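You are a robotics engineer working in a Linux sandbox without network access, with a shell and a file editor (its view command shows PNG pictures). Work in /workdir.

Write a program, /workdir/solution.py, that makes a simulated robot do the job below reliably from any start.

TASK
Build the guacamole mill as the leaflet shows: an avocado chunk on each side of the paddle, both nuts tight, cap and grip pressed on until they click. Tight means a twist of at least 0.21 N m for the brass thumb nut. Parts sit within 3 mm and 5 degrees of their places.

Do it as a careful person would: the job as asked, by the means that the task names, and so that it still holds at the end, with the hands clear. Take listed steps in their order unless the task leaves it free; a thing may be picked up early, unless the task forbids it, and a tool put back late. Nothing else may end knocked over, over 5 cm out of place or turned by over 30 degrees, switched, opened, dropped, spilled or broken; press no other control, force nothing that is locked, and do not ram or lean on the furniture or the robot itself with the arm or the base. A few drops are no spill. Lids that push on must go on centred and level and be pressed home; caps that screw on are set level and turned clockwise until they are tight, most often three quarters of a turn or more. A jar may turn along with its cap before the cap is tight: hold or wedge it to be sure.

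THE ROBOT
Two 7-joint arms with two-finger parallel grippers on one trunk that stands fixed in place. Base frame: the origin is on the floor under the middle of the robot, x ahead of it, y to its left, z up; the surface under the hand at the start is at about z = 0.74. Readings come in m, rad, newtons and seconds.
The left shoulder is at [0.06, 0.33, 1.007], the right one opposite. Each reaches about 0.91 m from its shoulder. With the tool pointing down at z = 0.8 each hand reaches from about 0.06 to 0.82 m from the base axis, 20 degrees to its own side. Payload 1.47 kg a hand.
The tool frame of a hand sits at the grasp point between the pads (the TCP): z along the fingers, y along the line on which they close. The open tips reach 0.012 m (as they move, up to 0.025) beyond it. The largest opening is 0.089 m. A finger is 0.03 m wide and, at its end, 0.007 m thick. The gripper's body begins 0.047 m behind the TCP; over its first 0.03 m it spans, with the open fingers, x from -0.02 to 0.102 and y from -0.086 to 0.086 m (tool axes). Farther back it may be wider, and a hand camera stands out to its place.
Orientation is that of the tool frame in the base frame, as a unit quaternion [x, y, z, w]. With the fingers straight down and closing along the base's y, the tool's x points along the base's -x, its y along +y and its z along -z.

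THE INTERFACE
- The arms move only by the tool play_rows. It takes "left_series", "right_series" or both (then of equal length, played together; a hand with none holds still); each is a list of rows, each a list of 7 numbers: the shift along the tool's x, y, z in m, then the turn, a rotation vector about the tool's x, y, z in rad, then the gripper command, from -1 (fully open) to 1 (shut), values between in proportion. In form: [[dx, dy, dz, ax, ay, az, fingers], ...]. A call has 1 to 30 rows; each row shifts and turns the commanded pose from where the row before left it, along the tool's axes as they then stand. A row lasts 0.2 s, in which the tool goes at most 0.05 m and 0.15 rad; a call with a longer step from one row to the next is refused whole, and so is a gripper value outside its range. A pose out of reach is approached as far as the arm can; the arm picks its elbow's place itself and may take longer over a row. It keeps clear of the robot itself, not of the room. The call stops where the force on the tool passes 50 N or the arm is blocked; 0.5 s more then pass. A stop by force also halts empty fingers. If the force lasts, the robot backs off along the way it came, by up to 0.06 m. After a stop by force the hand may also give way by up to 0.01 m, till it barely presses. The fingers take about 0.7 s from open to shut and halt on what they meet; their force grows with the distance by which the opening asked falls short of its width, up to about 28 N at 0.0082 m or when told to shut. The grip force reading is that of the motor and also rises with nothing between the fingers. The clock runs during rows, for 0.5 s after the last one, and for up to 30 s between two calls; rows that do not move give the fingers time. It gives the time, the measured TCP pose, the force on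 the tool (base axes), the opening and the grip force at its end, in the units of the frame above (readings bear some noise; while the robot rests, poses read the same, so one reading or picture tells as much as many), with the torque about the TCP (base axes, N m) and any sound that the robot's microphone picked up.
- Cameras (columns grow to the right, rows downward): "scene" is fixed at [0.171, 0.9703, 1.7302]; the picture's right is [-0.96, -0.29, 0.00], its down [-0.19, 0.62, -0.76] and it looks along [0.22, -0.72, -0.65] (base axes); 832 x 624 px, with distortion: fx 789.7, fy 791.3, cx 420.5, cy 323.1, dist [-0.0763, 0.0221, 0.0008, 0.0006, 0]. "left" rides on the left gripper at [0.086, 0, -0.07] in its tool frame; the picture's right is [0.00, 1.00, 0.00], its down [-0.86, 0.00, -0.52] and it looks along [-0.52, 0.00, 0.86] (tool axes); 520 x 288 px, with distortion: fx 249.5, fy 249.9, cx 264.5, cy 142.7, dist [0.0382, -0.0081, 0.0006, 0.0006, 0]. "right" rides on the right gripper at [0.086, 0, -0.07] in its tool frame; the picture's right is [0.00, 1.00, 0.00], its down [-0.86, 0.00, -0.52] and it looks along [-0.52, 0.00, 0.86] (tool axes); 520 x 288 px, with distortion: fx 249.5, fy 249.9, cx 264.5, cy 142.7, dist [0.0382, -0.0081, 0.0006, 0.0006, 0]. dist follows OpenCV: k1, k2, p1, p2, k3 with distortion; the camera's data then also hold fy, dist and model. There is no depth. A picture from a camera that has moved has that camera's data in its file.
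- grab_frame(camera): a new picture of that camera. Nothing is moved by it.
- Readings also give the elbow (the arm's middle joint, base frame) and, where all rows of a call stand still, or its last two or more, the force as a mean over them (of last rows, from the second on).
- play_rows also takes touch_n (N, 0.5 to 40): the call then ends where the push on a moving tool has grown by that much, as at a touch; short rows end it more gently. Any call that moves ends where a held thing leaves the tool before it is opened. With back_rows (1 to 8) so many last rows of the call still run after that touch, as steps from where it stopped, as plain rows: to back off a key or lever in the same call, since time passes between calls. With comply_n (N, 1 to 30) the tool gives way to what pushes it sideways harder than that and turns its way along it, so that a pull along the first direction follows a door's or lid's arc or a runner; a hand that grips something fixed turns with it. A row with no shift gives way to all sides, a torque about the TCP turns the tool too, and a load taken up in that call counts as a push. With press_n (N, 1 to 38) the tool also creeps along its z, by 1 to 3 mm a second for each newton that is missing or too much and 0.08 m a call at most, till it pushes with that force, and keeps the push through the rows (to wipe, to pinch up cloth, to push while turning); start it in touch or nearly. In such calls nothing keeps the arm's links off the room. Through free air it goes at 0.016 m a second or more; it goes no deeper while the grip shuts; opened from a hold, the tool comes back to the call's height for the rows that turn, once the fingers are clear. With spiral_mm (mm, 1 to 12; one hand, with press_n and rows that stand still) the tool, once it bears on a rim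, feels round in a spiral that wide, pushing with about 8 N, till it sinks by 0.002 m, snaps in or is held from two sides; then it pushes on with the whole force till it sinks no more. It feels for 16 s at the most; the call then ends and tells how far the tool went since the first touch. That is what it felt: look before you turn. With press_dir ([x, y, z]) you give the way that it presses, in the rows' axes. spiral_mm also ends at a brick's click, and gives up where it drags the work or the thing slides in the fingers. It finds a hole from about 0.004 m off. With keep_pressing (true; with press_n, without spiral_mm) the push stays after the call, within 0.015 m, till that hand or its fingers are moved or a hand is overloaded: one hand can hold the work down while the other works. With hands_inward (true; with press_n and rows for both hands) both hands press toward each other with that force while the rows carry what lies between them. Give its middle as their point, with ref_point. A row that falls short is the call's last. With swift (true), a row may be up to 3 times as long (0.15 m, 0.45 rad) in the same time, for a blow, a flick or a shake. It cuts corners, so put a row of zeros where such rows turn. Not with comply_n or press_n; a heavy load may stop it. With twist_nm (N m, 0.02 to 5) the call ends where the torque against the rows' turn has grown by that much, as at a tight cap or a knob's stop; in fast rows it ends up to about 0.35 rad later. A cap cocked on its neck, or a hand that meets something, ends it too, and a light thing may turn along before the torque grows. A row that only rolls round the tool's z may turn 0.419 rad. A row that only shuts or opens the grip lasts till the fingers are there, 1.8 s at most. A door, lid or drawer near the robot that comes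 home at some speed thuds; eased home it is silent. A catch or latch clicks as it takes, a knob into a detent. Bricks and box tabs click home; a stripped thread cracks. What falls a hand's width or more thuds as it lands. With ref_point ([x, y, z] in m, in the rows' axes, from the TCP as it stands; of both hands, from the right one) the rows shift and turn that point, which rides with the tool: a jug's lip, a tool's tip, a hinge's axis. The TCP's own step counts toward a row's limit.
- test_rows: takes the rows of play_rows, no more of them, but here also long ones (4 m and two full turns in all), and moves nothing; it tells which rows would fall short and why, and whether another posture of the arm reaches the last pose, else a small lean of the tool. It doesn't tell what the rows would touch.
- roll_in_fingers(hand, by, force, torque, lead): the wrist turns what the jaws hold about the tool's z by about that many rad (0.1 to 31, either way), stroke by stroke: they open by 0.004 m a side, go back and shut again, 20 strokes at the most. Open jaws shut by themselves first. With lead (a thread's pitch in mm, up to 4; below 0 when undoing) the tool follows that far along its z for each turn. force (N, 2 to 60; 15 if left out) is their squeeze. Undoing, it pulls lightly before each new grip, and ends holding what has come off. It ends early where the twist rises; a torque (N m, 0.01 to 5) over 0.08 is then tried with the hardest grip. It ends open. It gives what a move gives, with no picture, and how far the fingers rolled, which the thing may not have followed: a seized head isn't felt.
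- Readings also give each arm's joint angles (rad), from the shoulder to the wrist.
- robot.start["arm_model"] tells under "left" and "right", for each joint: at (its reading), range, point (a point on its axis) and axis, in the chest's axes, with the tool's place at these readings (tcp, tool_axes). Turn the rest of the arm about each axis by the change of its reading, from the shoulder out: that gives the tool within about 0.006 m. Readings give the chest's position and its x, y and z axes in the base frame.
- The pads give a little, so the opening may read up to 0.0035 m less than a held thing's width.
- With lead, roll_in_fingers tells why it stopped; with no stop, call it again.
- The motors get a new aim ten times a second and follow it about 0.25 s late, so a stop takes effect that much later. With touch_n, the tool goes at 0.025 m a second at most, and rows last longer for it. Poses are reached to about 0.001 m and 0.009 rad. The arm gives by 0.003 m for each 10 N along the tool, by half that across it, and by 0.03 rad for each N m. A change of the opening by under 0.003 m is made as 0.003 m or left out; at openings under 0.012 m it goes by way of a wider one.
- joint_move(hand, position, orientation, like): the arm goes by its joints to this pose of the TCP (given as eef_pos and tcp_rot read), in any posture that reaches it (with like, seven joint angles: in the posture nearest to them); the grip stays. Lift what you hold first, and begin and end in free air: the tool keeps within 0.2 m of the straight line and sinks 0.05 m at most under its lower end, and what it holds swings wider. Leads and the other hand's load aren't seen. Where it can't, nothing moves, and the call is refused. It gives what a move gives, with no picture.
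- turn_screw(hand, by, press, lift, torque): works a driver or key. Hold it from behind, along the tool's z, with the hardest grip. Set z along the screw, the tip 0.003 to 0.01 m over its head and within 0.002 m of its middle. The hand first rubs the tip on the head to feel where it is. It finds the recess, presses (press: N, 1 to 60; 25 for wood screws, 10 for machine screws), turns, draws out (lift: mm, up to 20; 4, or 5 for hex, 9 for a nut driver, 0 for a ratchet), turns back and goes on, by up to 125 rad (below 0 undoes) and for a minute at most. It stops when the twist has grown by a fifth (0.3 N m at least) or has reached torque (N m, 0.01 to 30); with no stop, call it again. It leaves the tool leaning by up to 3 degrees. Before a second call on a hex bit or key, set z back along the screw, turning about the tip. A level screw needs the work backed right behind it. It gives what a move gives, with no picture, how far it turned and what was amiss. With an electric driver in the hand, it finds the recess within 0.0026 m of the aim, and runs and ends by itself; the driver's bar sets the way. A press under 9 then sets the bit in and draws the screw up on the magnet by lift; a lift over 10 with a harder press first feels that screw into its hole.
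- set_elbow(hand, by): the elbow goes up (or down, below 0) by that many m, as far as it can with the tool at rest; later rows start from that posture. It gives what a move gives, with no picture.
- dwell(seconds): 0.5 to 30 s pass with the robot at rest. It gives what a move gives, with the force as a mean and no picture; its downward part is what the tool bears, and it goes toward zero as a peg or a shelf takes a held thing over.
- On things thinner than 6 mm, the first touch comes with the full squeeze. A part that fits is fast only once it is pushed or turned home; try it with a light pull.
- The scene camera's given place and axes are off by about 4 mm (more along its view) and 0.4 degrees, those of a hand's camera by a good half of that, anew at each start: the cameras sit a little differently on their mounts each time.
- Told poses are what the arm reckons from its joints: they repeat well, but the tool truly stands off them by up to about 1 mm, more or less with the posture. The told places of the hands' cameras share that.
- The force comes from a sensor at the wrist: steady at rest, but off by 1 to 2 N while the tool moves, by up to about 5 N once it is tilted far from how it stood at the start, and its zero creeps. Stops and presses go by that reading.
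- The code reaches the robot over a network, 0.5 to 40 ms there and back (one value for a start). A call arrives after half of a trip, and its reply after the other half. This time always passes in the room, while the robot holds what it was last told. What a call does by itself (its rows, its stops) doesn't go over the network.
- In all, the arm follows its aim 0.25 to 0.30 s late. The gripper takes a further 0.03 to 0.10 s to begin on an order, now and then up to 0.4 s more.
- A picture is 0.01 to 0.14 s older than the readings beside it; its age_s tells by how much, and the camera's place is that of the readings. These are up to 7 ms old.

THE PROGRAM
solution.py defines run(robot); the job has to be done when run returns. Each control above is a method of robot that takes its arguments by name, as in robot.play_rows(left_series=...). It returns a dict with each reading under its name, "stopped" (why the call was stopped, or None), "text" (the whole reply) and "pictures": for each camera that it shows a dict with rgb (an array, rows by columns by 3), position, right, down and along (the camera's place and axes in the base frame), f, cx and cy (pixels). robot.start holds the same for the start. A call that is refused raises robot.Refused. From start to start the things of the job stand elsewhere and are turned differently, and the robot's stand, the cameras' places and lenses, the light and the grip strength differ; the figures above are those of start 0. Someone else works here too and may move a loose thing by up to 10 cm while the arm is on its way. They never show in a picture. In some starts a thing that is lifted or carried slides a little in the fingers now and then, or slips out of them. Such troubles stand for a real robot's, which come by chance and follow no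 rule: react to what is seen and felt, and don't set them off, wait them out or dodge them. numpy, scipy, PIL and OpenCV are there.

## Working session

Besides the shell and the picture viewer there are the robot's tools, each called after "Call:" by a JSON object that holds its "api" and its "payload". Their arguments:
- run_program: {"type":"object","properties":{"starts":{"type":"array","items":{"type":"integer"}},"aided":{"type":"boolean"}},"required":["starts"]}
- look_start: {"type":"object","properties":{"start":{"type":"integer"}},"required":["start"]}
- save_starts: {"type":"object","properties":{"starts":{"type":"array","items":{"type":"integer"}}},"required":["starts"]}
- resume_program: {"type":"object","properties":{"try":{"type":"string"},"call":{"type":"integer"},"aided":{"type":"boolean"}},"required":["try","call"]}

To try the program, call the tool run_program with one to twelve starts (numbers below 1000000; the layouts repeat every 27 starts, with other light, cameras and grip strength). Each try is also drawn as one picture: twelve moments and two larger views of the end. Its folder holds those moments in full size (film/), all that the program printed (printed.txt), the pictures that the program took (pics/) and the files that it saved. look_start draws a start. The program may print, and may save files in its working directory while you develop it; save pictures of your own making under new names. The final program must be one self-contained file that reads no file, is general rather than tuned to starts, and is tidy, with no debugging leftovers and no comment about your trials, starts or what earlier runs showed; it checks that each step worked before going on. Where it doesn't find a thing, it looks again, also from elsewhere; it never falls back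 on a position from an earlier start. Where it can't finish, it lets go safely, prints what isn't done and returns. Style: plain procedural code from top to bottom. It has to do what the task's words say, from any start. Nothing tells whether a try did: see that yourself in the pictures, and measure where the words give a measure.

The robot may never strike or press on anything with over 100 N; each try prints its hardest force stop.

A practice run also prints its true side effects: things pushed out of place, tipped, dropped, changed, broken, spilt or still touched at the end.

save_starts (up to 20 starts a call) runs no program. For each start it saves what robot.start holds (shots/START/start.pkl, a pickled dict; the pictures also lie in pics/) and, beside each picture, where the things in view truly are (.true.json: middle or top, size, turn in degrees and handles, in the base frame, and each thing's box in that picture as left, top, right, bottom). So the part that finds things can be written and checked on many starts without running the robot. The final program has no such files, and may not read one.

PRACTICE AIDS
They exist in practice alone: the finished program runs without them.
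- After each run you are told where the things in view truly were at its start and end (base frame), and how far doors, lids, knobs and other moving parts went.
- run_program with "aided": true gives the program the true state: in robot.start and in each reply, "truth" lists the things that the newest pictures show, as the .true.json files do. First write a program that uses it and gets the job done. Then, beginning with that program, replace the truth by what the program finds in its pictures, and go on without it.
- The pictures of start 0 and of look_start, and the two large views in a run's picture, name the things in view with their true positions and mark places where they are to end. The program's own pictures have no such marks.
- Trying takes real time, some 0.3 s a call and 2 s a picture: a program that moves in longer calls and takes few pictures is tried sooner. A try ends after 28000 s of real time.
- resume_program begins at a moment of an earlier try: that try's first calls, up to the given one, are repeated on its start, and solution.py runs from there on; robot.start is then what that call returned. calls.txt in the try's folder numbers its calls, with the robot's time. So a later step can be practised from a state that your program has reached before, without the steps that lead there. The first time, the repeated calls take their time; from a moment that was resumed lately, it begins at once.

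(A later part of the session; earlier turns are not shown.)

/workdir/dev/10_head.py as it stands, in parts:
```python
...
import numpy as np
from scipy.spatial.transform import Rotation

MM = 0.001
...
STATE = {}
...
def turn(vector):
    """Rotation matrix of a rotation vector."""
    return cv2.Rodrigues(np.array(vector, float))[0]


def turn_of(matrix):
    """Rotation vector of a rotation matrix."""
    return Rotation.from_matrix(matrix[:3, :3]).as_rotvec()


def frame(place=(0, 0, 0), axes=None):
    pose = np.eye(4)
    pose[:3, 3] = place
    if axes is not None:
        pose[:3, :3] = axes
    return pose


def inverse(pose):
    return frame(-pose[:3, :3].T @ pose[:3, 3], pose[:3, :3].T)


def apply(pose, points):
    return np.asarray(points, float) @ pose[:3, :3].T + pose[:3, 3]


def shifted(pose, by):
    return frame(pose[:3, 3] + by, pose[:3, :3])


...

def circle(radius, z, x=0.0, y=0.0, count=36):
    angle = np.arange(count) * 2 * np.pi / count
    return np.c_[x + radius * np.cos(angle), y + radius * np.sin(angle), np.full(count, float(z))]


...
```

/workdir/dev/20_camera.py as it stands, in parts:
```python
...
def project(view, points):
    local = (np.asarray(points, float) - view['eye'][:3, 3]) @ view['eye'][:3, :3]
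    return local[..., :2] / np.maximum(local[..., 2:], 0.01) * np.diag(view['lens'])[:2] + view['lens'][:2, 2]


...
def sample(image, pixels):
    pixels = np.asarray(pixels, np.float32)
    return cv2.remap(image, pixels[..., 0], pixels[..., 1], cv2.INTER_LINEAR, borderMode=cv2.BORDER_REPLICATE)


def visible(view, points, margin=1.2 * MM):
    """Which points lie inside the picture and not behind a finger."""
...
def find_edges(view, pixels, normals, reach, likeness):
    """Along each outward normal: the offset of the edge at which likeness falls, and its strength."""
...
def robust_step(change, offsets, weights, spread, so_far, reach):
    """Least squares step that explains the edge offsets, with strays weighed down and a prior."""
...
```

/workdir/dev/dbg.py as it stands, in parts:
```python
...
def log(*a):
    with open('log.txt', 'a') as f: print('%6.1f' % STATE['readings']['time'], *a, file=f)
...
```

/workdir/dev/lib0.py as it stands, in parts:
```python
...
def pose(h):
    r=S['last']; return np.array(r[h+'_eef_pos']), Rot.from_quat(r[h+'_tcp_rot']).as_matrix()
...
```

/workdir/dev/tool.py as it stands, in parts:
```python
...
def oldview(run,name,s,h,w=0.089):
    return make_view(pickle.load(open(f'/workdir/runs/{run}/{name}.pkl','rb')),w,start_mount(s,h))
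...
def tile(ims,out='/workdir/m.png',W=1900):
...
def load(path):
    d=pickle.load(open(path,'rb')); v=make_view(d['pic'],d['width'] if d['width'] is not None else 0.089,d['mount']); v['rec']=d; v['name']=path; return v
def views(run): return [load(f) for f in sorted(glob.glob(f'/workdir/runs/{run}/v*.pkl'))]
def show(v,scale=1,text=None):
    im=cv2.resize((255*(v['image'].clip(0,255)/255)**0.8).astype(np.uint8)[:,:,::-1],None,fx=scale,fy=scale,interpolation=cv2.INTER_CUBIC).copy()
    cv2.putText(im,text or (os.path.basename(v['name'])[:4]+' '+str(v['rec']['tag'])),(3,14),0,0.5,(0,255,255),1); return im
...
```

View /workdir/m.png

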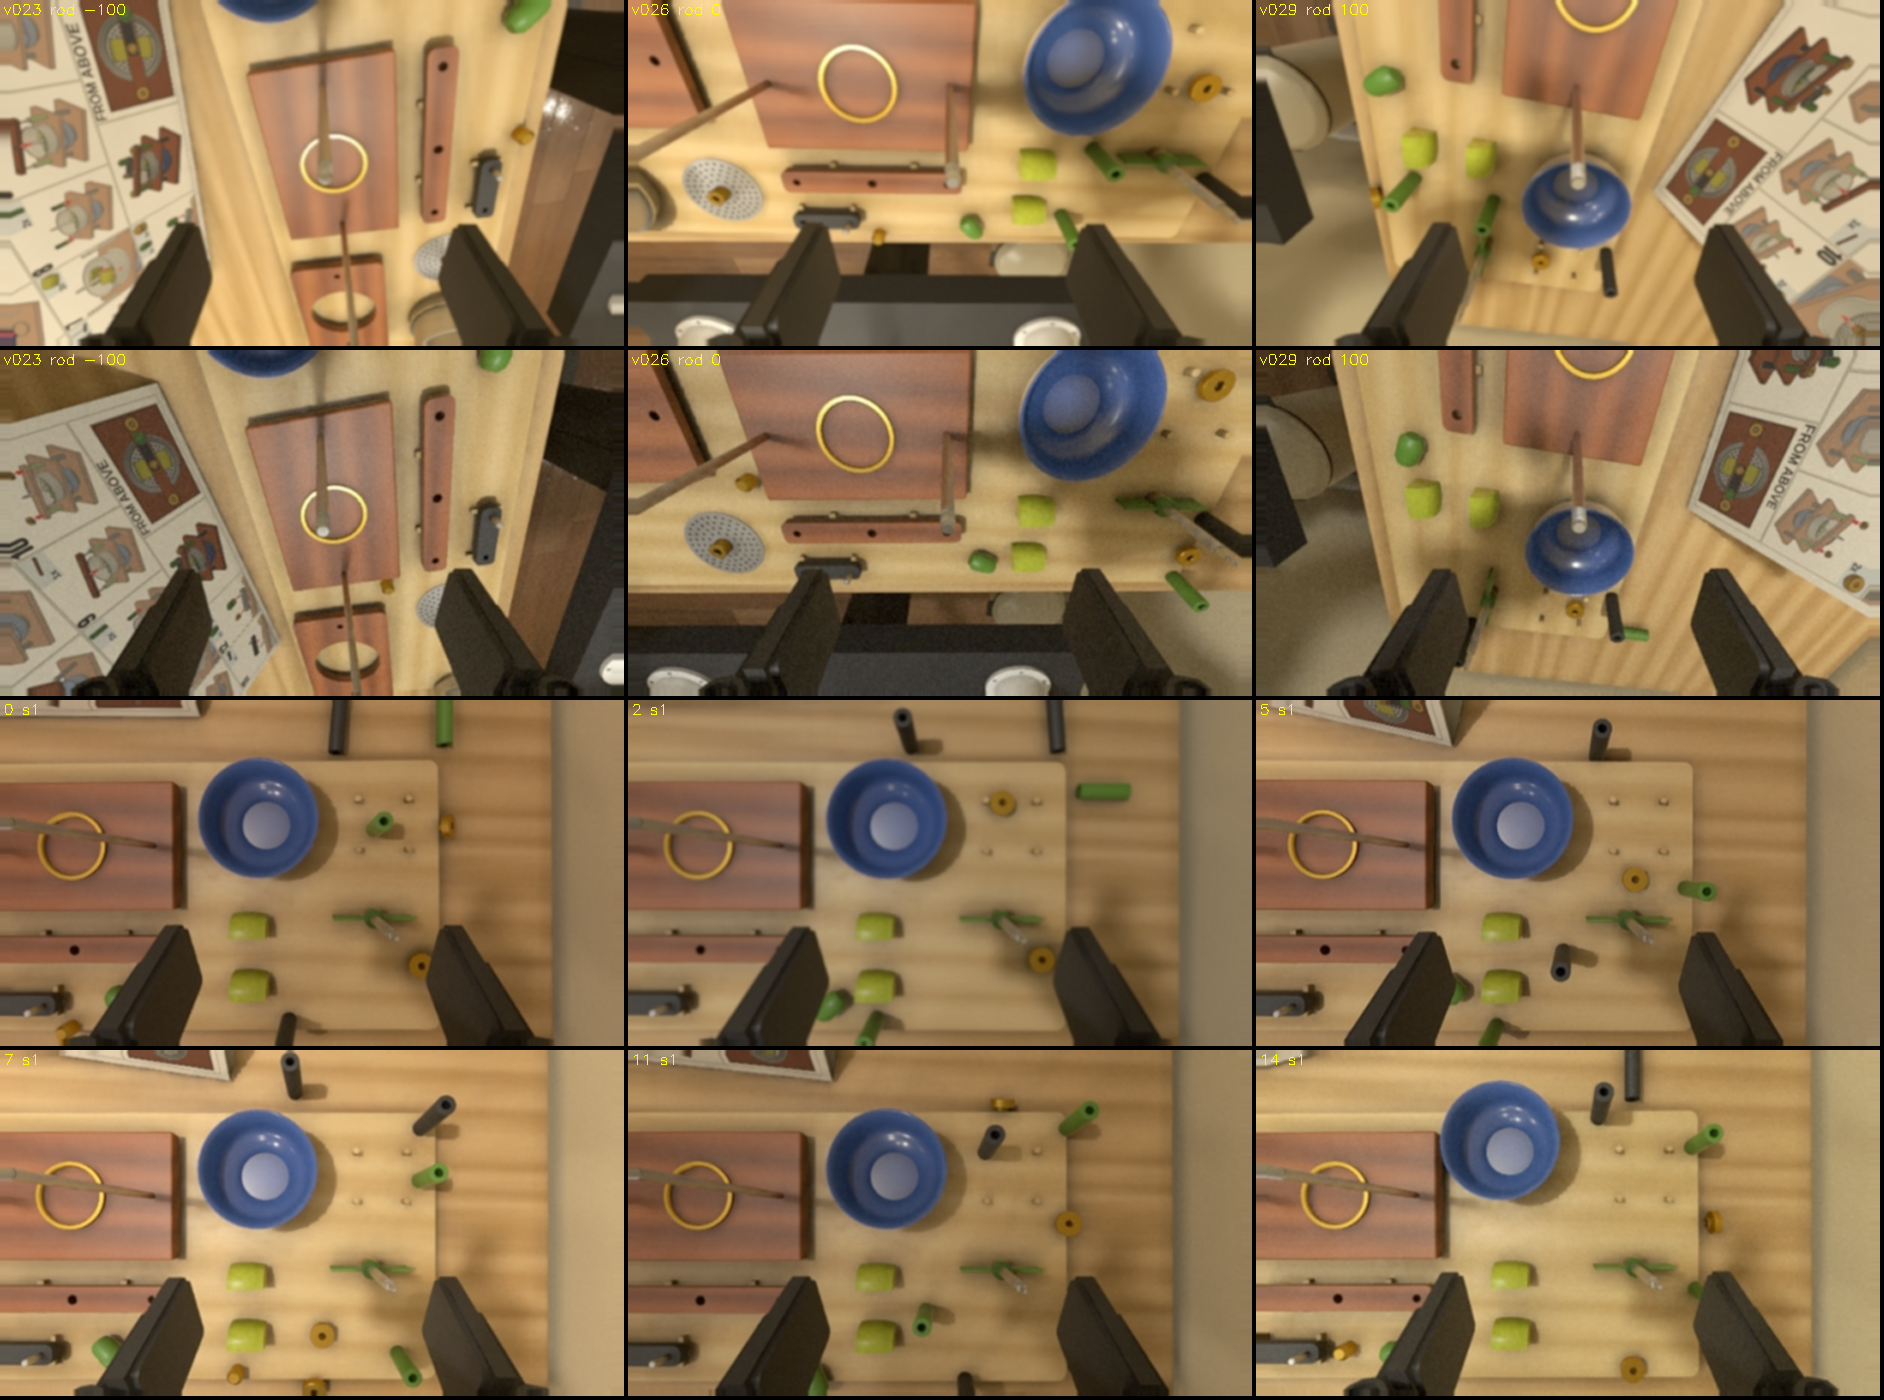

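```bash
cd /workdir; cat > /tmp/a.py <<'E'
exec(open('/workdir/dev/tool.py').read())
V=[]
for s in (0,1,2,5,7,11,12,14):
    for n,h in (('s0','left'),('s1','right'),('s2','right')):
        v=oldview(f'008_start{s}',n,s,h); v['truth']=pickle.load(open(f'runs/008_start{s}/{n}.pkl','rb'))['truth']; v['name']=f'{s}{n}'; V.append(v)
for r in ['010_start1','010_start12']:
    for v in views(r): v['truth']=v['rec']['truth']; V.append(v)
from collections import defaultdict
D=defaultdict(list)
def feat(im):
    l=np.log(im+6); return np.stack([l.mean(-1),l[...,0]-l[...,1],l[...,1]-l[...,2]],-1)
rng=np.random.default_rng(0)
for v in V:
    F=feat(v['image']); f=F.reshape(-1,3); m=(f[:,1]>0.08)&(f[:,1]<0.42)&(f[:,2]>0.3)&(f[:,2]<0.8)&(f[:,0]>np.median(f[:,0]))
    ref=np.median(f[m],0); print(v['name'][-18:],ref.round(2),end=' | ')
    T={t['name']:t for t in v['truth']}
    def add(n,P):
        P=P[visible(v,P)]
        if len(P): D[n]+=list(sample(F,project(v,P)[None])[0]-ref)
    for t in v['truth']:
        c=np.array(t['centre']); n=t['name']; top=c*[1,1,0]+Z*t['foot_top_z'][1]
        if 'spacer' in n or 'grip' in n or 'chunk' in n: add(n,c+rng.uniform(-.004,.004,(20,3)))
        if 'cap' in n: add(n,c+rng.uniform(-.004,.004,(20,3)))
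        if 'nut' in n and not t['tilt']: add(n,top+circle(.0095,0))
        if 'bowl' in n: add(n,top+circle(.056,0))
        if 'sieve' in n: add(n,c+circle(.0475,-.006))
        if 'hopper'==n[-6:]: add(n,top+circle(.058,-.005))
        if 'deck' in n: add(n,top+circle(.063,0))
        if 'crank'==n[-5:]: add(n,c*[1,1,0]+Z*.773+rng.uniform(-1,1,(20,3))*[.007,.018,0])
        if 'base' in n:
            add(n,c*[1,1,0]+circle(.06,.77)); add('board',c*[1,1,0]+Z*.752+rng.uniform(-1,1,(30,3))*[.01,.4,0]+X*.09); add('table',c*[1,1,0]+Z*.74+rng.uniform(-1,1,(30,3))*[.1,.02,0]-Y*.53); add('wall',c*[1,1,0]+Z*.8+rng.uniform(-1,1,(30,3))*[.1,0,.04]-Y*.575)
print()
for n,d in D.items(): print('%22s'%n,len(d),*[np.percentile(np.array(d)[:,k],[3,20,50,80,97]).round(2) for k in range(3)])
E
python3 /tmp/a.py
```

```text
0s0 [4.68 0.23 0.42] | 0s1 [4.67 0.28 0.47] | 0s2 [4.64 0.28 0.48] | 1s0 [4.95 0.23 0.5 ] | 1s1 [4.94 0.22 0.5 ] | 1s2 [4.97 0.22 0.5 ] | 2s0 [4.76 0.24 0.45] | 2s1 [4.68 0.22 0.41] | 2s2 [4.67 0.22 0.43] | 5s0 [4.99 0.22 0.42] | 5s1 [4.72 0.24 0.44] | 5s2 [4.84 0.24 0.45] | 7s0 [4.88 0.23 0.46] | 7s1 [4.99 0.23 0.46] | 7s2 [4.94 0.23 0.48] | 11s0 [4.69 0.27 0.49] | 11s1 [4.62 0.26 0.48] | 11s2 [4.76 0.25 0.49] | 12s0 [4.66 0.24 0.43] | 12s1 [4.69 0.21 0.44] | 12s2 [4.71 0.21 0.45] | 14s0 [4.92 0.22 0.48] | 14s1 [4.93 0.2  0.48] | 14s2 [4.92 0.2  0.49] | 10_start1/v005.pkl [4.84 0.24 0.5 ] | 10_start1/v007.pkl [5.09 0.24 0.48] | 10_start1/v011.pkl [5.04 0.22 0.5 ] | 10_start1/v013.pkl [5.01 0.22 0.5 ] | 10_start1/v017.pkl [4.85 0.24 0.52] | 10_start1/v019.pkl [4.97 0.23 0.51] | 10_start1/v023.pkl [5.06 0.23 0.48] | 10_start1/v026.pkl [4.98 0.23 0.49] | 10_start1/v029.pkl [4.94 0.24 0.53] | 10_start1/v034.pkl [4.75 0.25 0.49] | 10_start1/v036.pkl [5.07 0.22 0.46] | 10_start1/v040.pkl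 [5.07 0.2  0.48] | 10_start1/v042.pkl [5.11 0.2  0.48] | 10_start1/v046.pkl [4.82 0.21 0.51] | 10_start1/v048.pkl [4.94 0.21 0.5 ] | 0_start12/v005.pkl [4.64 0.22 0.44] | 0_start12/v007.pkl [4.92 0.2  0.42] | 0_start12/v011.pkl [4.87 0.19 0.45] | 0_start12/v013.pkl [4.83 0.19 0.45] | 0_start12/v017.pkl [4.81 0.21 0.46] | 0_start12/v019.pkl [4.86 0.2  0.46] | 0_start12/v023.pkl [4.94 0.19 0.43] | 0_start12/v026.pkl [4.84 0.2  0.46] | 0_start12/v029.pkl [4.84 0.23 0.49] | 0_start12/v034.pkl [4.54 0.23 0.43] | 0_start12/v036.pkl [4.95 0.2  0.41] | 0_start12/v040.pkl [4.83 0.2  0.42] | 0_start12/v042.pkl [4.86 0.2  0.43] | 0_start12/v046.pkl [4.58 0.22 0.45] | 0_start12/v048.pkl [4.84 0.21 0.45] | 
             mill base 1400 [-0.7  -0.49 -0.32 -0.22 -0.1 ] [0.08 0.15 0.21 0.28 0.31] [-0.25 -0.19 -0.12 -0.01  0.07]
                 board 628 [-0.91 -0.41 -0.12  0.08  0.19] [-0.55 -0.03  0.    0.21  0.3 ] [-0.97 -0.1  -0.02  0.02  0.08]
           hopper deck 617 [-0.49 -0.37 -0.27 -0.19 -0.09] [0.09 0.16 0.23 0.3  0.32] [-0.23 -0.17 -0.1   0.    0.08]
          steel hopper 254 [-0.77 -0.61 -0.4  -0.16  0.29] [-0.18 -0.12 -0.07 -0.04 -0.01] [-0.36 -0.27 -0.15 -0.09 -0.04]
            sieve disc 834 [-0.4  -0.08  0.11  0.28  0.49] [-0.18 -0.16 -0.14 -0.11 -0.06] [-0.38 -0.35 -0.31 -0.24 -0.13]
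           black crank 861 [-1.21 -0.86 -0.65 -0.57 -0.44] [-0.2  -0.18 -0.17 -0.15 -0.11] [-0.39 -0.38 -0.36 -0.34 -0.22]
                 table 300 [-0.29 -0.2  -0.12 -0.05  0.03] [0.02 0.05 0.07 0.09 0.1 ] [0.02 0.07 0.09 0.13 0.16]
                  wall 209 [-0.17 -0.06 -0.03  0.01  0.05] [-0.08 -0.06 -0.06 -0.05 -0.03] [-0.13 -0.1  -0.09 -0.08 -0.07]
      little blue bowl 669 [-1.21 -0.89 -0.67 -0.51 -0.3 ] [-0.57 -0.54 -0.5  -0.43 -0.28] [-0.97 -0.95 -0.92 -0.86 -0.7 ]
           long spacer 409 [-1.67 -1.41 -1.28 -1.09 -0.81] [-0.16 -0.11 -0.06 -0.02  0.02] [-0.34 -0.28 -0.15 -0.04  0.02]
          short spacer 567 [-1.34 -0.99 -0.84 -0.65 -0.42] [-0.56 -0.49 -0.46 -0.38 -0.28] [0.31 0.53 0.66 0.73 0.88]
  peeled avocado chunk 986 [-0.48 -0.35 -0.29 -0.21 -0.11] [-0.24 -0.23 -0.22 -0.21 -0.2 ] [0.75 0.81 0.86 0.91 1.  ]
       brass thumb nut 702 [-0.89 -0.8  -0.68 -0.52 -0.46] [0.1  0.13 0.16 0.17 0.19] [0.51 0.79 0.92 1.11 1.19]
       brass shaft cap 160 [-1.12 -1.   -0.67 -0.29  0.28] [-0.05  0.08  0.13  0.2   0.24] [0.32 0.61 0.85 1.15 1.41]
      green crank grip 140 [-0.92 -0.72 -0.51 -0.33 -0.09] [-0.58 -0.55 -0.52 -0.47 -0.43] [0.03 0.23 0.46 0.6  0.68]
```

```bash
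cd /workdir; cat > /tmp/a.py <<'E'
exec(open('/workdir/dev/tool.py').read())
import re
seen=set()
for f in sorted(glob.glob('shots/*/pics/*.true.json'))+glob.glob('runs/008*/s?.pkl')+glob.glob('runs/0[01]*/v*.pkl'):
    T=json.load(open(f))['things'] if f.endswith('json') else pickle.load(open(f,'rb'))['truth']
    b=[t for t in T or [] if t['name']=='mill base']
    for t in T or []:
        if b and any(k in t['name'] for k in ('leaflet','board','grip','cap')):
            key=(t['name'],tuple(b[0]['centre']),tuple(np.round(t['centre'],2)))
            if key in seen: continue
            seen.add(key); print(f.split('/')[1],t['name'],np.round((np.array(t['centre'])-np.array(b[0]['centre'])*[1,1,0])*1000),t['size'],t['yaw']-b[0]['yaw'],t['tilt'],t['foot_top_z'])
E
python3 /tmp/a.py | sort -k2,4 | cut -c1-130
```

```text
008_start0 brass shaft cap [-220.   21.  761.] [0.019, 0.019, 0.018] -6.0 0 [0.752, 0.77]
008_start2 brass shaft cap [-19. 147. 761.] [0.019, 0.019, 0.018] 50.0 0 [0.752, 0.77]
009_start9 brass shaft cap [-223.  -11.  761.] [0.019, 0.019, 0.018] 15.0 0 [0.752, 0.77]
12 brass shaft cap [-58. 141. 761.] [0.019, 0.019, 0.018] 8.0 0 [0.752, 0.77]
28 brass shaft cap [-221.    8.  761.] [0.019, 0.019, 0.018] 193.0 0 [0.752, 0.77]
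31 brass shaft cap [-169. -135.  761.] [0.019, 0.019, 0.018] 172.0 0 [0.752, 0.77]
008_start12 green crank grip [-175. -140.  765.] [0.026, 0.026, 0.035] -25.0 86 [0.751, 0.779]
008_start2 green crank grip [-188. -146.  765.] [0.026, 0.026, 0.035] 225.0 86 [0.751, 0.779]
010_start12 long bamboo board [-60.   0. 754.] [0.86, 0.33, 0.028] 0.0 0 [0.74, 0.768]
010_start12 mill leaflet [239.  48. 873.] [0.42, 0.193, 0.265] 4.0 0 [0.74, 1.005]
```

View /workdir/runs/010_start12/film.png

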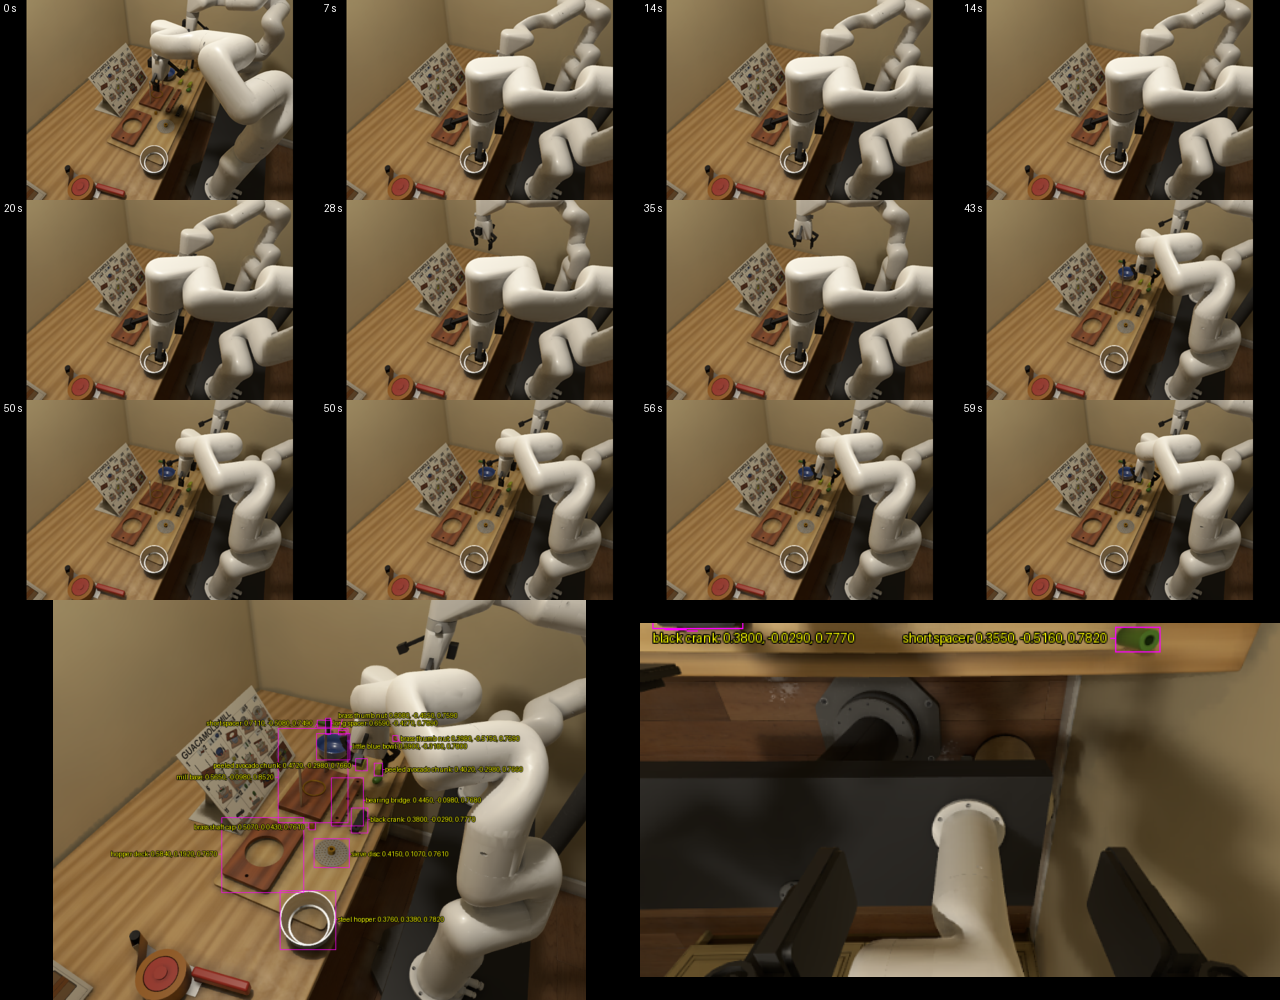

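```bash
cd /workdir; python3 - <<'E'
s=open('dev/10_head.py').read()
a=s.index("def circle(")
s=s[:a]+'''def circle(radius, z, x=0.0, y=0.0):
    count = int(np.clip(1300 * radius, 16, 72))
    angle = (np.arange(count) + 0.5) * 2 * np.pi / count
    return np.c_[x + radius * np.cos(angle), y + radius * np.sin(angle), np.full(count, float(z))]


def lathe(*profile, x=0.0, y=0.0):
    """Points on a turned shape, from (radius, height) pairs; all in mm."""
    rings = [np.linspace(a, b, int(np.hypot(*np.subtract(a, b)) / 5) + 2) for a, b in zip(profile, profile[1:])]
    return np.vstack([circle(radius * MM, z * MM, x * MM, y * MM) for radius, z in np.vstack(rings or profile)])


def slab(width, length, low, high, corner=0.0, y=0.0, spacing=5):
    """Points in a plate with rounded corners and its length along y; all in mm."""
    grid = np.meshgrid(*[np.linspace(a, b, int((b - a) / spacing) + 2) for a, b in
                         ((-width / 2, width / 2), (-length / 2, length / 2), (low, high))])
    points = np.stack(grid, -1).reshape(-1, 3)
    beyond = points - np.clip(points, *np.outer([-1, 1], [width / 2 - corner, length / 2 - corner, np.inf]))
    points -= beyond * np.maximum(0, 1 - corner / (np.linalg.norm(beyond, axis=1)[:, None] + 1e-9))
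    return (points + Y * y) * MM
'''
s=s.replace("from scipy.spatial.transform","from scipy.spatial import ConvexHull\nfrom scipy.spatial.transform")
open('dev/10_head.py','w').write(s)
E
cat > dev/40_parts.py <<'E'


# ---------------------------------------------------------------- the parts

TABLE_TOP, BOARD_TOP = 0.74, 0.752
ROD_Y, ROD_TOP = 0.092, 0.199
# The bench round the mill, in the axes of its base: the board's corners, the table's near edge and the wall.
BOARD_LOW, BOARD_HIGH = np.array([-0.225, -0.43]), np.array([0.105, 0.43])
TABLE_EDGE, WALL = -0.254, -0.575


def describe(colour, solids, others=(), holes=(), hollow=None, turns=24, flips=False, rests=((0, 0),), count=1):
    """A kind of part, with its origin under its middle and its z up as it sits in the mill.

    Solids are convex pieces of its main colour, others are (colour, piece) pairs, holes are the two mouths of a bore.
    It looks the same in so many turns about z. Rests are the (lean in degrees, lift in mm) at which it may lie."""
    body = np.vstack([*solids, *[piece for _, piece in others]]) if hollow is None else hollow
    corners = [(name, piece[ConvexHull(piece).vertices]) for name, piece in [(colour, s) for s in solids] + [*others]]
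    return {'colour': colour, 'pieces': corners, 'holes': holes, 'body': body, 'turns': turns, 'flips': flips,
            'rests': rests, 'count': count, 'height': body[:, 2].max(),
            'middle': (np.vstack(solids).min(0) + np.vstack(solids).max(0)) / 2}


def pierced(points, radius):
    return points[np.hypot(points[:, 0], points[:, 1]) > radius * MM]


BOWL = lathe((30, 0), (30, 4), (37, 7), (48, 14), (55, 22), (60, 35), (62.5, 56))
HOPPER = lathe((53.5, 0), (53.5, 12), (61, 12), (61, 15), (57, 15), (64, 66))
DECK = slab(144, 224, 0, 12, corner=12)
CHUNK = np.array([[29 * np.cos(a) - 14.5, y, 29 * np.sin(a)] for a in np.linspace(0, np.pi / 2, 9)
                  for y in np.linspace(-21, 21, 8)] + [[-14.5, -21, 0], [-14.5, 21, 0]]) * MM
LEAFLET = apply(frame(axes=turn(Y * 0.63)), slab(2, 420, 0, 325, spacing=12))
LYING = ((0, 0), (90, 0))
KINDS = {
    'base': describe('red', [slab(150, 230, 0, 18, corner=3, spacing=9)], turns=2, others=[
        ('steel', lathe((4, 18), (4, 199), y=y)) for y in (-92, 92)]),
    'leaflet': describe('paper', [LEAFLET], turns=1),
    'bowl': describe('blue', [BOWL], hollow=np.vstack([BOWL, BOWL * [0.95, 0.95, 1]])),
    'deck': describe('red', [DECK], holes=[(lathe((55, 0)), lathe((55, 12)))], hollow=pierced(
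        np.vstack([DECK, lathe((55.1, 0), (55.1, 12))]), 55), turns=2, rests=((0, 9), (0, 0))),
    'hopper': describe('steel', [HOPPER], hollow=np.vstack([HOPPER, lathe((45, 3), (51, 3), (55, 15), (62, 66))])),
    'paddle': describe('green', [slab(3, 94, 0.5, 27.5), lathe((11, 16), (11, 28))], turns=2, others=[
        ('steel', lathe((5, 28), (5, 106))), ('steel', lathe((4, 106), (4, 118))),
        ('steel', lathe((2.4, 118), (2.4, 128)))]),
    'sieve': describe('grey', [lathe((50, 0), (50, 3), (0.1, 3))], others=[('brass', lathe((11, 3), (11, 19)))]),
    'bridge': describe('red', [slab(30, 220, 0, 14, corner=8, spacing=3)], turns=2, flips=True, rests=((0, 9), (0, 0))),
    'crank': describe('black', [slab(24, 88, 0, 12, corner=8, y=-32, spacing=3)], turns=1, rests=((0, 9), (0, 0)),
                      others=[('steel', lathe((4, 12), (4, 32), y=-64))]),
    'long spacer': describe('black', [lathe((10, 0), (10, 75))], flips=True, rests=LYING, count=2),
    'short spacer': describe('green', [lathe((10, 0), (10, 60))], flips=True, rests=LYING, count=2),
    'chunk': describe('avocado', [CHUNK], turns=1, count=2),
    'nut': describe('brass', [lathe((14.7, 0), (14.7, 14))], flips=True, rests=((0, 0), (50, 0), (90, 0)), count=2),
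    'grip': describe('green', [lathe((9.5, 0), (12, 8), (13, 18), (12.3, 27), (9, 33), (6, 35))], rests=LYING),
    'cap': describe('brass', [lathe((9.4, 0), (9.4, 13), (5.5, 18))], rests=LYING),
}


def ground(points):
    """Height of the board or the table under some points."""
    local = apply(inverse(STATE['bench']), points)[..., :2]
    return np.where(((local > BOARD_LOW) & (local < BOARD_HIGH)).all(-1), BOARD_TOP, TABLE_TOP)


def middle_of(part):
    return apply(part['pose'], KINDS[part['kind']]['middle'])


def body_of(part):
    return apply(part['pose'], KINDS[part['kind']]['body'])
E
cat > dev/50_seeing.py <<'E'


# ---------------------------------------------------------------- seeing the parts

def ramp(value, start, end):
    return np.clip((value - start) / (end - start), 0, 1)


def likeness(view, colour):
    """For each pixel, how much it looks like a colour, judged against the wood in the same picture."""
    if not view['maps']:
        logs = np.log(cv2.GaussianBlur(view['image'], (0, 0), 0.6) + 6)
        shades = np.stack([logs.mean(2), logs[..., 0] - logs[..., 1], logs[..., 1] - logs[..., 2]])
        wood = (np.abs(shades[1] - 0.24) < 0.12) & (np.abs(shades[2] - 0.5) < 0.2) & (shades[0] > np.median(shades[0]))
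        usual = np.median(shades[:, wood], 1) if wood.mean() > 0.03 else [np.percentile(shades[0], 80), 0.23, 0.47]
        light, red, yellow = shades - np.float32(usual)[:, None, None]
        view['maps'] = {
            'red': ramp(red - 0.6 * yellow, 0.06, 0.2) * ramp(red, -0.04, 0.05) * ramp(light, -1.9, -1.4),
            'green': ramp(red, -0.2, -0.36) * ramp(yellow, -0.4, -0.15) * ramp(yellow + 3 * red, 0.1, -0.1),
            'avocado': ramp(yellow, 0.2, 0.55) * ramp(red, -0.04, -0.14) * ramp(yellow + 3 * red, -0.35, -0.15),
            'brass': ramp(yellow, 0.17, 0.45) * ramp(red, -0.14, -0.04),
            'blue': ramp(yellow + red, -0.45, -0.85),
            'black': ramp(light + 2 * np.minimum(yellow + red, 0), -0.7, -1.15) * ramp(yellow + red, 0.22, 0.05)
            * ramp(yellow + red, -0.95, -0.7) * ramp(red, -0.36, -0.26),
            'grey': ramp(yellow + red, -0.1, -0.3) * ramp(yellow + red, -0.95, -0.7) * ramp(light, -0.9, -0.5),
            'paper': ramp(yellow + red, -0.1, -0.25) * ramp(light, -1.0, -0.6),
            'steel': ramp(yellow + red + 0.15 * light, 0.0, -0.25),
            'dark': ramp(light, -0.3, -1.8)}
    return view['maps'][colour]


def outline(view, points):
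    """Spots along the outline of a convex piece, their pixels and outward normals, and the outline itself."""
    pixels = project(view, points)
    ring = cv2.convexHull(pixels.astype(np.float32), returnPoints=False)[:, 0]
    edges = pixels[np.roll(ring, -1)] - pixels[ring]
    lengths = np.linalg.norm(edges, axis=1) + 1e-9
    ends = np.cumsum(lengths)
    marks = np.linspace(0, ends[-1], int(np.clip(ends[-1] / 3, 8, 200)), endpoint=False)
    edge = np.searchsorted(ends, marks, 'right')
    back = ((ends[edge] - marks) / lengths[edge])[:, None]
    spots = points[ring[edge]] * back + points[np.roll(ring, -1)[edge]] * (1 - back)
    normals = edges[edge, ::-1] * [1, -1] / lengths[edge, None]
    return spots, project(view, spots), normals, pixels[ring].astype(np.float32)


def depth_in(ring, pixels):
    """How far some pixels lie inside a convex outline."""
    normals = (np.roll(ring, -1, 0) - ring)[:, ::-1] * [1, -1]
    normals /= np.linalg.norm(normals, axis=1)[:, None] + 1e-9
    return ((ring * normals).sum(1) - pixels @ normals.T).min(1)


def contours(view, kind, pose):
    """The visible stretches of a part's outline: (colour, spots, pixels, outward normals) for each piece."""
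    pieces = [(colour, *outline(view, apply(pose, piece))) for colour, piece in KINDS[kind]['pieces']]
    found = []
    for colour, spots, pixels, normals, ring in pieces:
        seen = visible(view, spots)
        for other in pieces:
            if other[4] is not ring and other[0] == colour:
                seen &= depth_in(other[4], pixels) < -1
        found.append((colour, spots[seen], pixels[seen], normals[seen]))
    for mouths in KINDS[kind]['holes']:
        rims = [outline(view, apply(pose, mouth)) for mouth in mouths]
        for (spots, pixels, normals, _), other in zip(rims, rims[::-1]):
            seen = visible(view, spots) & (depth_in(other[3], pixels) > 0)
            found.append((KINDS[kind]['colour'], spots[seen], pixels[seen], -normals[seen]))
    return [piece for piece in found if len(piece[1])]


def nudged(pose, centre, axes, change):
    """A pose shifted and turned about a centre, along the given axes."""
    spin = turn(axes @ change[3:])
    return frame(centre + spin @ (pose[:3, 3] - centre) + axes @ change[:3], spin @ pose[:3, :3])


def fit(kind, pose, views, shift, tip, axes=np.eye(3), centre=None, reaches=(8, 4, 2)):
    """Lays a part's outline on the edges in some pictures, with the doubt about its place (mm) and turn (degrees).

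    Returns the pose, and the share of its visible outline that lies on edges of its colour."""
    spread = np.r_[np.multiply(shift, MM), np.radians(tip)] + 1e-6
    centre = apply(pose, KINDS[kind]['middle']) if centre is None else centre
    change, share = np.zeros(6), 0.0
    for reach in reaches:
        now, rows = nudged(pose, centre, axes, change), []
        for view in views:
            for colour, spots, pixels, normals in contours(view, kind, now):
                offsets, strength = find_edges(view, pixels, normals, reach, likeness(view, colour))
                ways = [*axes.T[:, None], *np.cross(axes.T[:, None], spots - centre - axes @ change[:3])]
                effect = [((project(view, spots + 1e-4 * way) - pixels) * normals).sum(1) / 1e-4 for way in ways]
                rows.append(np.c_[np.transpose(effect), offsets, ramp(strength, 0.05, 0.4),
                                  np.full(len(spots), colour == KINDS[kind]['colour'])])
        rows = np.vstack(rows or [np.zeros((0, 9))])
        if rows[:, 8].sum() < 8:
            return now, 0.0
        weights = rows[:, 7] * (0.3 + 0.7 * rows[:, 8]) * min(0.25, 30 / len(rows))
        step, misses = robust_step(rows[:, :6], rows[:, 6], weights, spread, change, reach)
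        change += step
        share = np.average(rows[:, 7] * (np.abs(misses) < 1.5), weights=rows[:, 8])
    return nudged(pose, centre, axes, change), share
E
cat >> dev/tool.py <<'E'
NAMES={'mill base':'base','little blue bowl':'bowl','hopper deck':'deck','steel hopper':'hopper','sieve disc':'sieve','mashing paddle':'paddle','peeled avocado chunk':'chunk','bearing bridge':'bridge','black crank':'crank','brass thumb nut':'nut','brass shaft cap':'cap','green crank grip':'grip','long spacer':'long spacer','short spacer':'short spacer','mill leaflet':'leaflet'}
def true_pose(t):
    k=NAMES[t['name']]; b=KINDS[k]['body']; c=(b.min(0)+b.max(0))/2
    R=turn(Z*np.radians(t['yaw']+90))
    return k,frame(np.array(t['centre'])-R@c,R)
def draw(im,v,kind,pose,scale,col=(0,255,0)):
    for c,sp,px,n in contours(v,kind,pose):
        for p in px: cv2.circle(im,tuple(np.round(((p+.5)*scale-.5)*16).astype(int).tolist()),10,col,-1,cv2.LINE_AA,4)
def crop(im,v,kind,pose,scale,pad=14):
    p=project(v,apply(pose,KINDS[kind]['body'])); lo=np.maximum((p.min(0)-pad)*scale,0).astype(int); hi=np.maximum((p.max(0)+pad)*scale,1).astype(int); return im[lo[1]:hi[1],lo[0]:hi[0]].copy()
def surveys():
    out={}
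    for s in (0,1,2,5,7,11,12,14):
        out[s]=[]
        for n,h in (('s0','left'),('s1','right'),('s2','right')):
            v=oldview(f'008_start{s}',n,s,h); v['truth']=pickle.load(open(f'/workdir/runs/008_start{s}/{n}.pkl','rb'))['truth']; v['name']=f'{s}{n}'; v['rec']={'tag':''}; out[s].append(v)
    return out
E
cat > /tmp/a.py <<'E'
exec(open('/workdir/dev/tool.py').read())
S=surveys(); ims=[]
cols={'red':(0,0,255),'green':(0,200,0),'avocado':(0,255,200),'brass':(0,165,255),'blue':(255,0,0),'black':(200,0,200),'grey':(255,255,255),'steel':(90,90,0)}
for v in [S[0][0],S[0][1],S[0][2],S[7][0],S[7][1],S[7][2],S[11][0],S[11][1],S[11][2]]+[views('010_start1')[i] for i in (0,2,4)]:
    o=np.zeros(v['image'].shape)
    for c in ['steel','grey','black','blue','brass','avocado','green','red']:
        l=likeness(v,c)[...,None]; o=o*(1-l)+l*cols[c]
    ims.append(cv2.resize(o.astype(np.uint8),None,fx=1.2,fy=1.2))
tile(ims)
E
python3 /tmp/a.py
```

```text
(no output)
```

View /workdir/m.png

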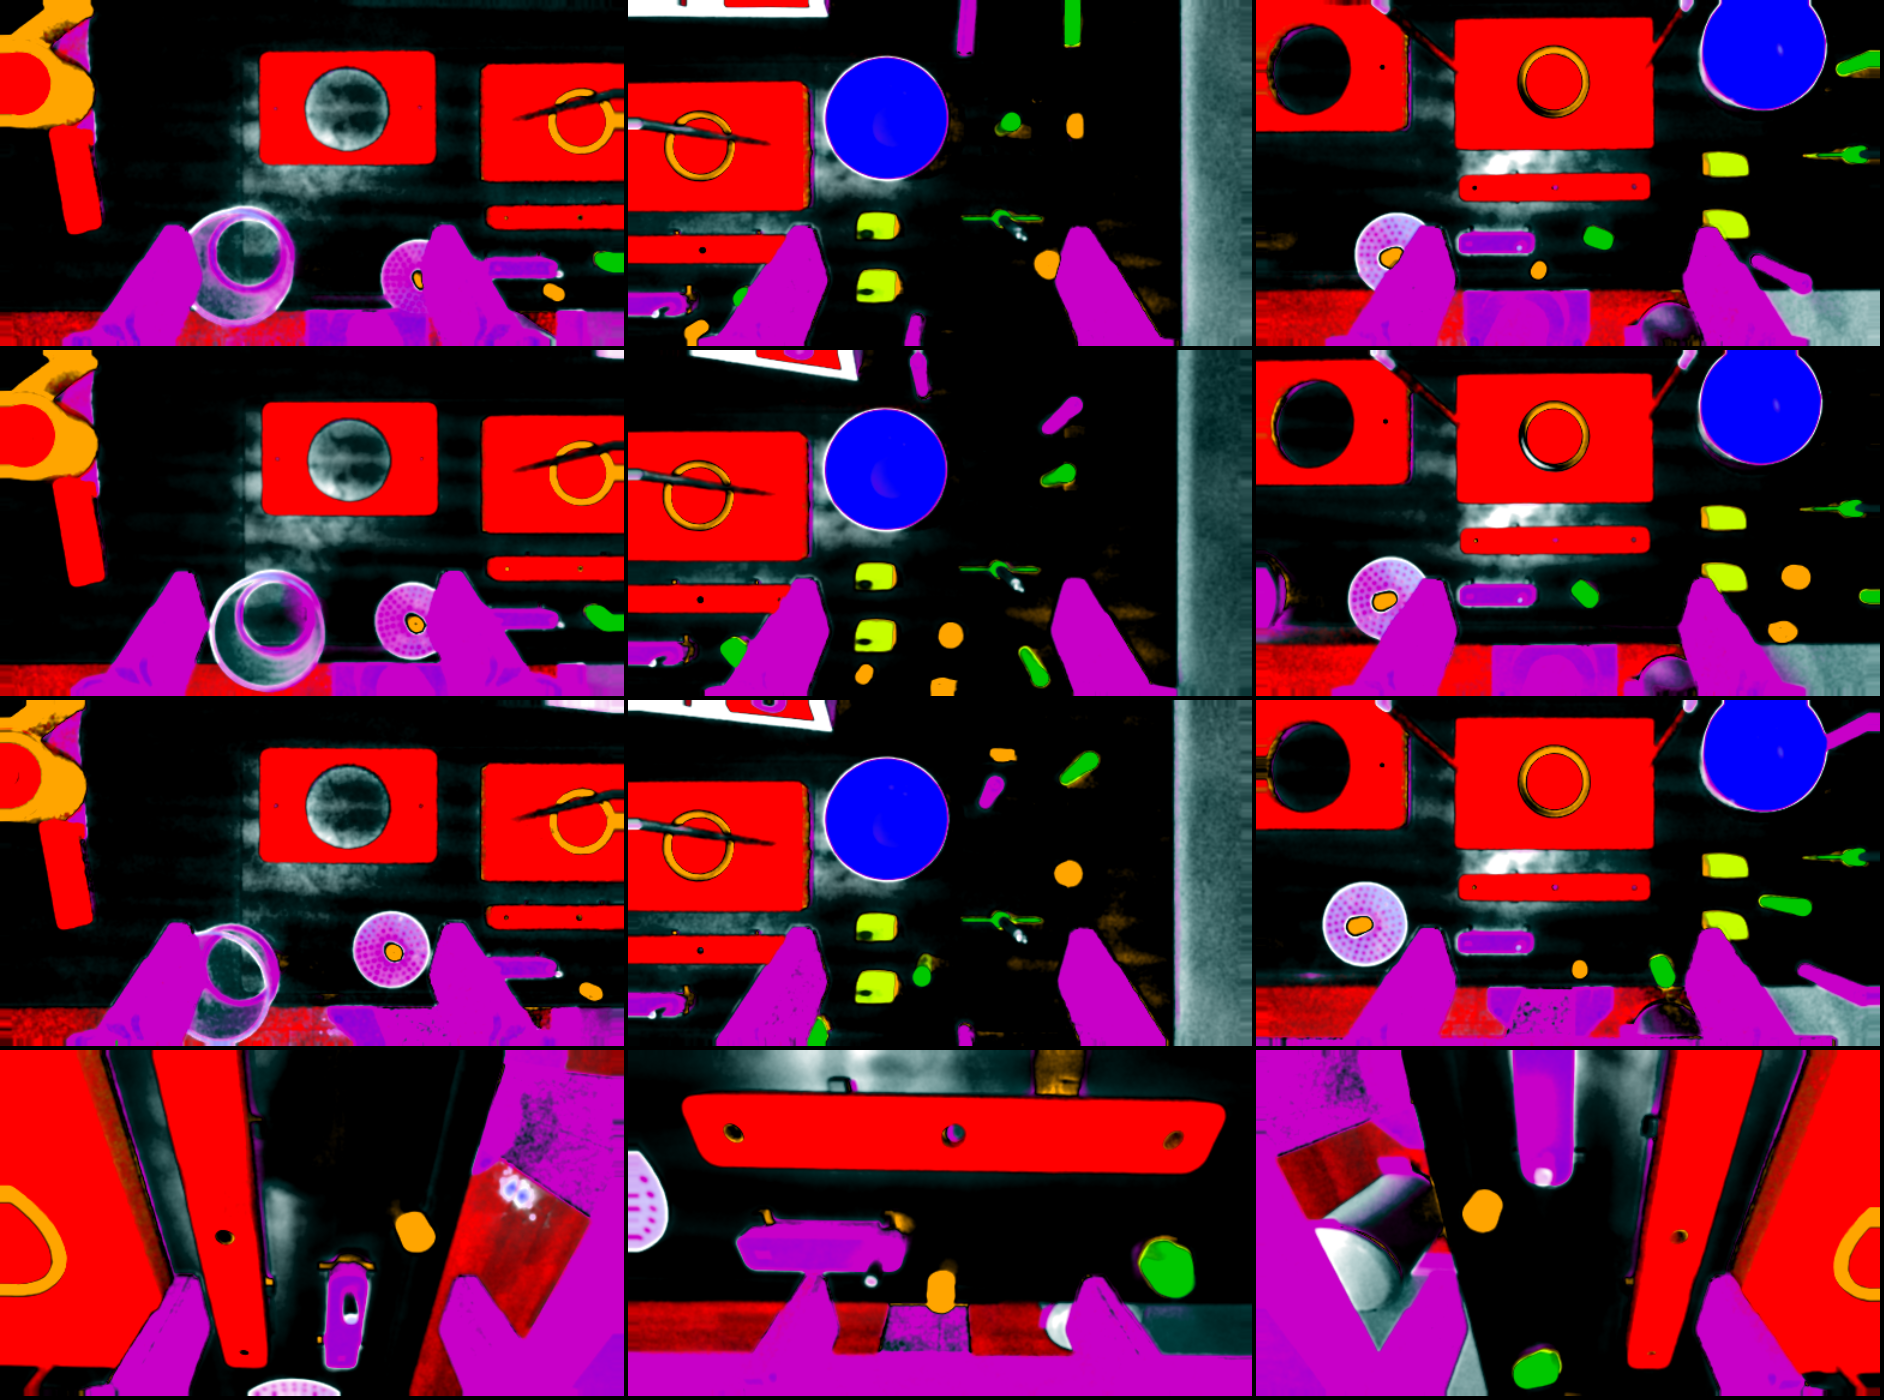

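```bash
cd /workdir; cat > /tmp/a.py <<'E'
exec(open('/workdir/dev/tool.py').read())
import time
S=surveys(); ims=[]
from collections import defaultdict
E=defaultdict(list); rng=np.random.default_rng(0); t0=time.time();n=0
sets=list(S.values())
for r in ['010_start1','010_start12']:
    for v in views(r): v['truth']=v['rec']['truth']; sets.append([v])
for i,V in enumerate(sets):
    T={(t['name'],tuple(t['centre'])):t for v in V for t in v['truth'] if t['name'] in NAMES and not t['tilt']}
    for t in T.values():
        k,P=true_pose(t)
        if max(visible(v,apply(P,KINDS[k]['body'])).mean() for v in V)<0.7: continue
        Q,sh=fit(k,shifted(P,[*rng.normal(0,.002,2),0]),V,(10,10,0.3),(0.1,0.1,5 if KINDS[k]['turns']<9 else 0)); n+=1
        E[k,len(V)].append([*(Q[:2,3]-P[:2,3])*1000,np.degrees(turn_of(Q@inverse(P))[2]),sh])
        if i in(0,3,8,10,12,14):
            v=max(V,key=lambda v:visible(v,apply(P,KINDS[k]['body'])).mean())
            sc=2 if k in('base','deck','bridge','bowl') or len(V)==1 else 3
            im=show(v,sc); draw(im,v,k,Q,sc); c=crop(im,v,k,Q,sc,8)
            if c.shape[1]<620: ims.append(c)
print((time.time()-t0)/n)
for k,e in sorted(E.items()): e=np.array(e); print('%20s'%str(k),len(e),'mean',e[:,:3].mean(0).round(1),'sd',e[:,:3].std(0).round(1),'max',np.abs(e[:,:2]).max().round(1),'share',np.percentile(e[:,3],[0,20,50]).round(2))
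ims.sort(key=lambda i:-i.shape[0]); tile(ims)
E
python3 /tmp/a.py
```

```text
0.01346167799544661
         ('base', 1) 4 mean [ 0.1  2.  -0.2] sd [1.5 1.1 0. ] max 3.0 share [0.89 0.89 0.9 ]
         ('base', 3) 8 mean [-0.1  0.8  0.1] sd [0.9 1.2 0.1] max 2.7 share [0.69 0.77 0.81]
         ('bowl', 1) 4 mean [-1.   1.8 -0. ] sd [1.4 1.1 0. ] max 3.2 share [0.56 0.62 0.71]
         ('bowl', 3) 8 mean [0.2 0.1 0. ] sd [0.7 1.  0. ] max 1.8 share [0.7  0.72 0.83]
       ('bridge', 1) 28 mean [-0.1  0.5  0.1] sd [1.3 1.5 0.3] max 4.2 share [0.37 0.63 0.74]
       ('bridge', 3) 8 mean [0.1 0.1 0.1] sd [0.5 1.3 0.1] max 2.7 share [0.9  0.9  0.91]
          ('cap', 1) 4 mean [0.4 0.6 0. ] sd [0.9 1.4 0. ] max 2.5 share [0.93 0.94 0.97]
          ('cap', 3) 3 mean [ 0.3 -0.3 -0. ] sd [1.2 2.  0. ] max 2.5 share [0.73 0.78 0.84]
        ('chunk', 1) 20 mean [-1.6  2.8 -2. ] sd [1.4 2.  2.1] max 8.3 share [0.41 0.49 0.63]
        ('chunk', 3) 16 mean [-0.6  1.5 -2.2] sd [0.7 2.2 1.2] max 5.4 share [0.62 0.66 0.72]
        ('crank', 1) 19 mean [0.8 0.1 0.4] sd [1.8 0.9 1.1] max 6.2 share [0.52 0.69 0.87]
        ('crank', 3) 8 mean [0.2 0.5 0.1] sd [0.8 1.8 0.4] max 3.4 share [0.8  0.83 0.86]
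         ('deck', 1) 2 mean [ 3.6  0.2 -0.2] sd [0.8 0.5 0.1] max 4.5 share [0.83 0.85 0.87]
         ('deck', 3) 8 mean [ 0.6  0.4 -0.2] sd [0.9 1.3 0.5] max 2.2 share [0.69 0.73 0.82]
       ('hopper', 3) 6 mean [ 0.1 -0.6 -0. ] sd [1.1 1.2 0. ] max 2.5 share [0.32 0.4  0.44]
  ('long spacer', 1) 4 mean [-1.1 -1.4  0. ] sd [1.5 2.2 0. ] max 3.8 share [0.33 0.39 0.65]
  ('long spacer', 3) 10 mean [1.  0.5 0. ] sd [2.1 1.2 0. ] max 6.3 share [0.68 0.86 0.91]
          ('nut', 1) 5 mean [-1.9  1.1  0. ] sd [0.5 2.2 0. ] max 3.8 share [0.6  0.61 0.78]
          ('nut', 3) 8 mean [ 0.2  0.7 -0. ] sd [0.6 1.4 0. ] max 3.0 share [0.56 0.77 0.85]
       ('paddle', 1) 4 mean [-1.   1.  -1.4] sd [2.  2.9 0.8] max 4.9 share [0.27 0.3  0.32]
       ('paddle', 3) 8 mean [ 0.3 -0.1 -0.1] sd [0.6 1.4 0.4] max 1.7 share [0.53 0.56 0.58]
 ('short spacer', 1) 8 mean [-0.3 -1.4 -0. ] sd [1.9 4.9 0. ] max 13.2 share [0.35 0.7  0.82]
 ('short spacer', 3) 10 mean [0.3 0.4 0. ] sd [1.  1.3 0. ] max 3.2 share [0.36 0.64 0.66]
        ('sieve', 1) 10 mean [ 0.3  0.7 -0. ] sd [1.5 1.8 0. ] max 3.4 share [0.7  0.85 0.87]
        ('sieve', 3) 6 mean [-0.4 -0.7  0. ] sd [0.9 1.2 0. ] max 1.8 share [0.68 0.9  0.96]
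```

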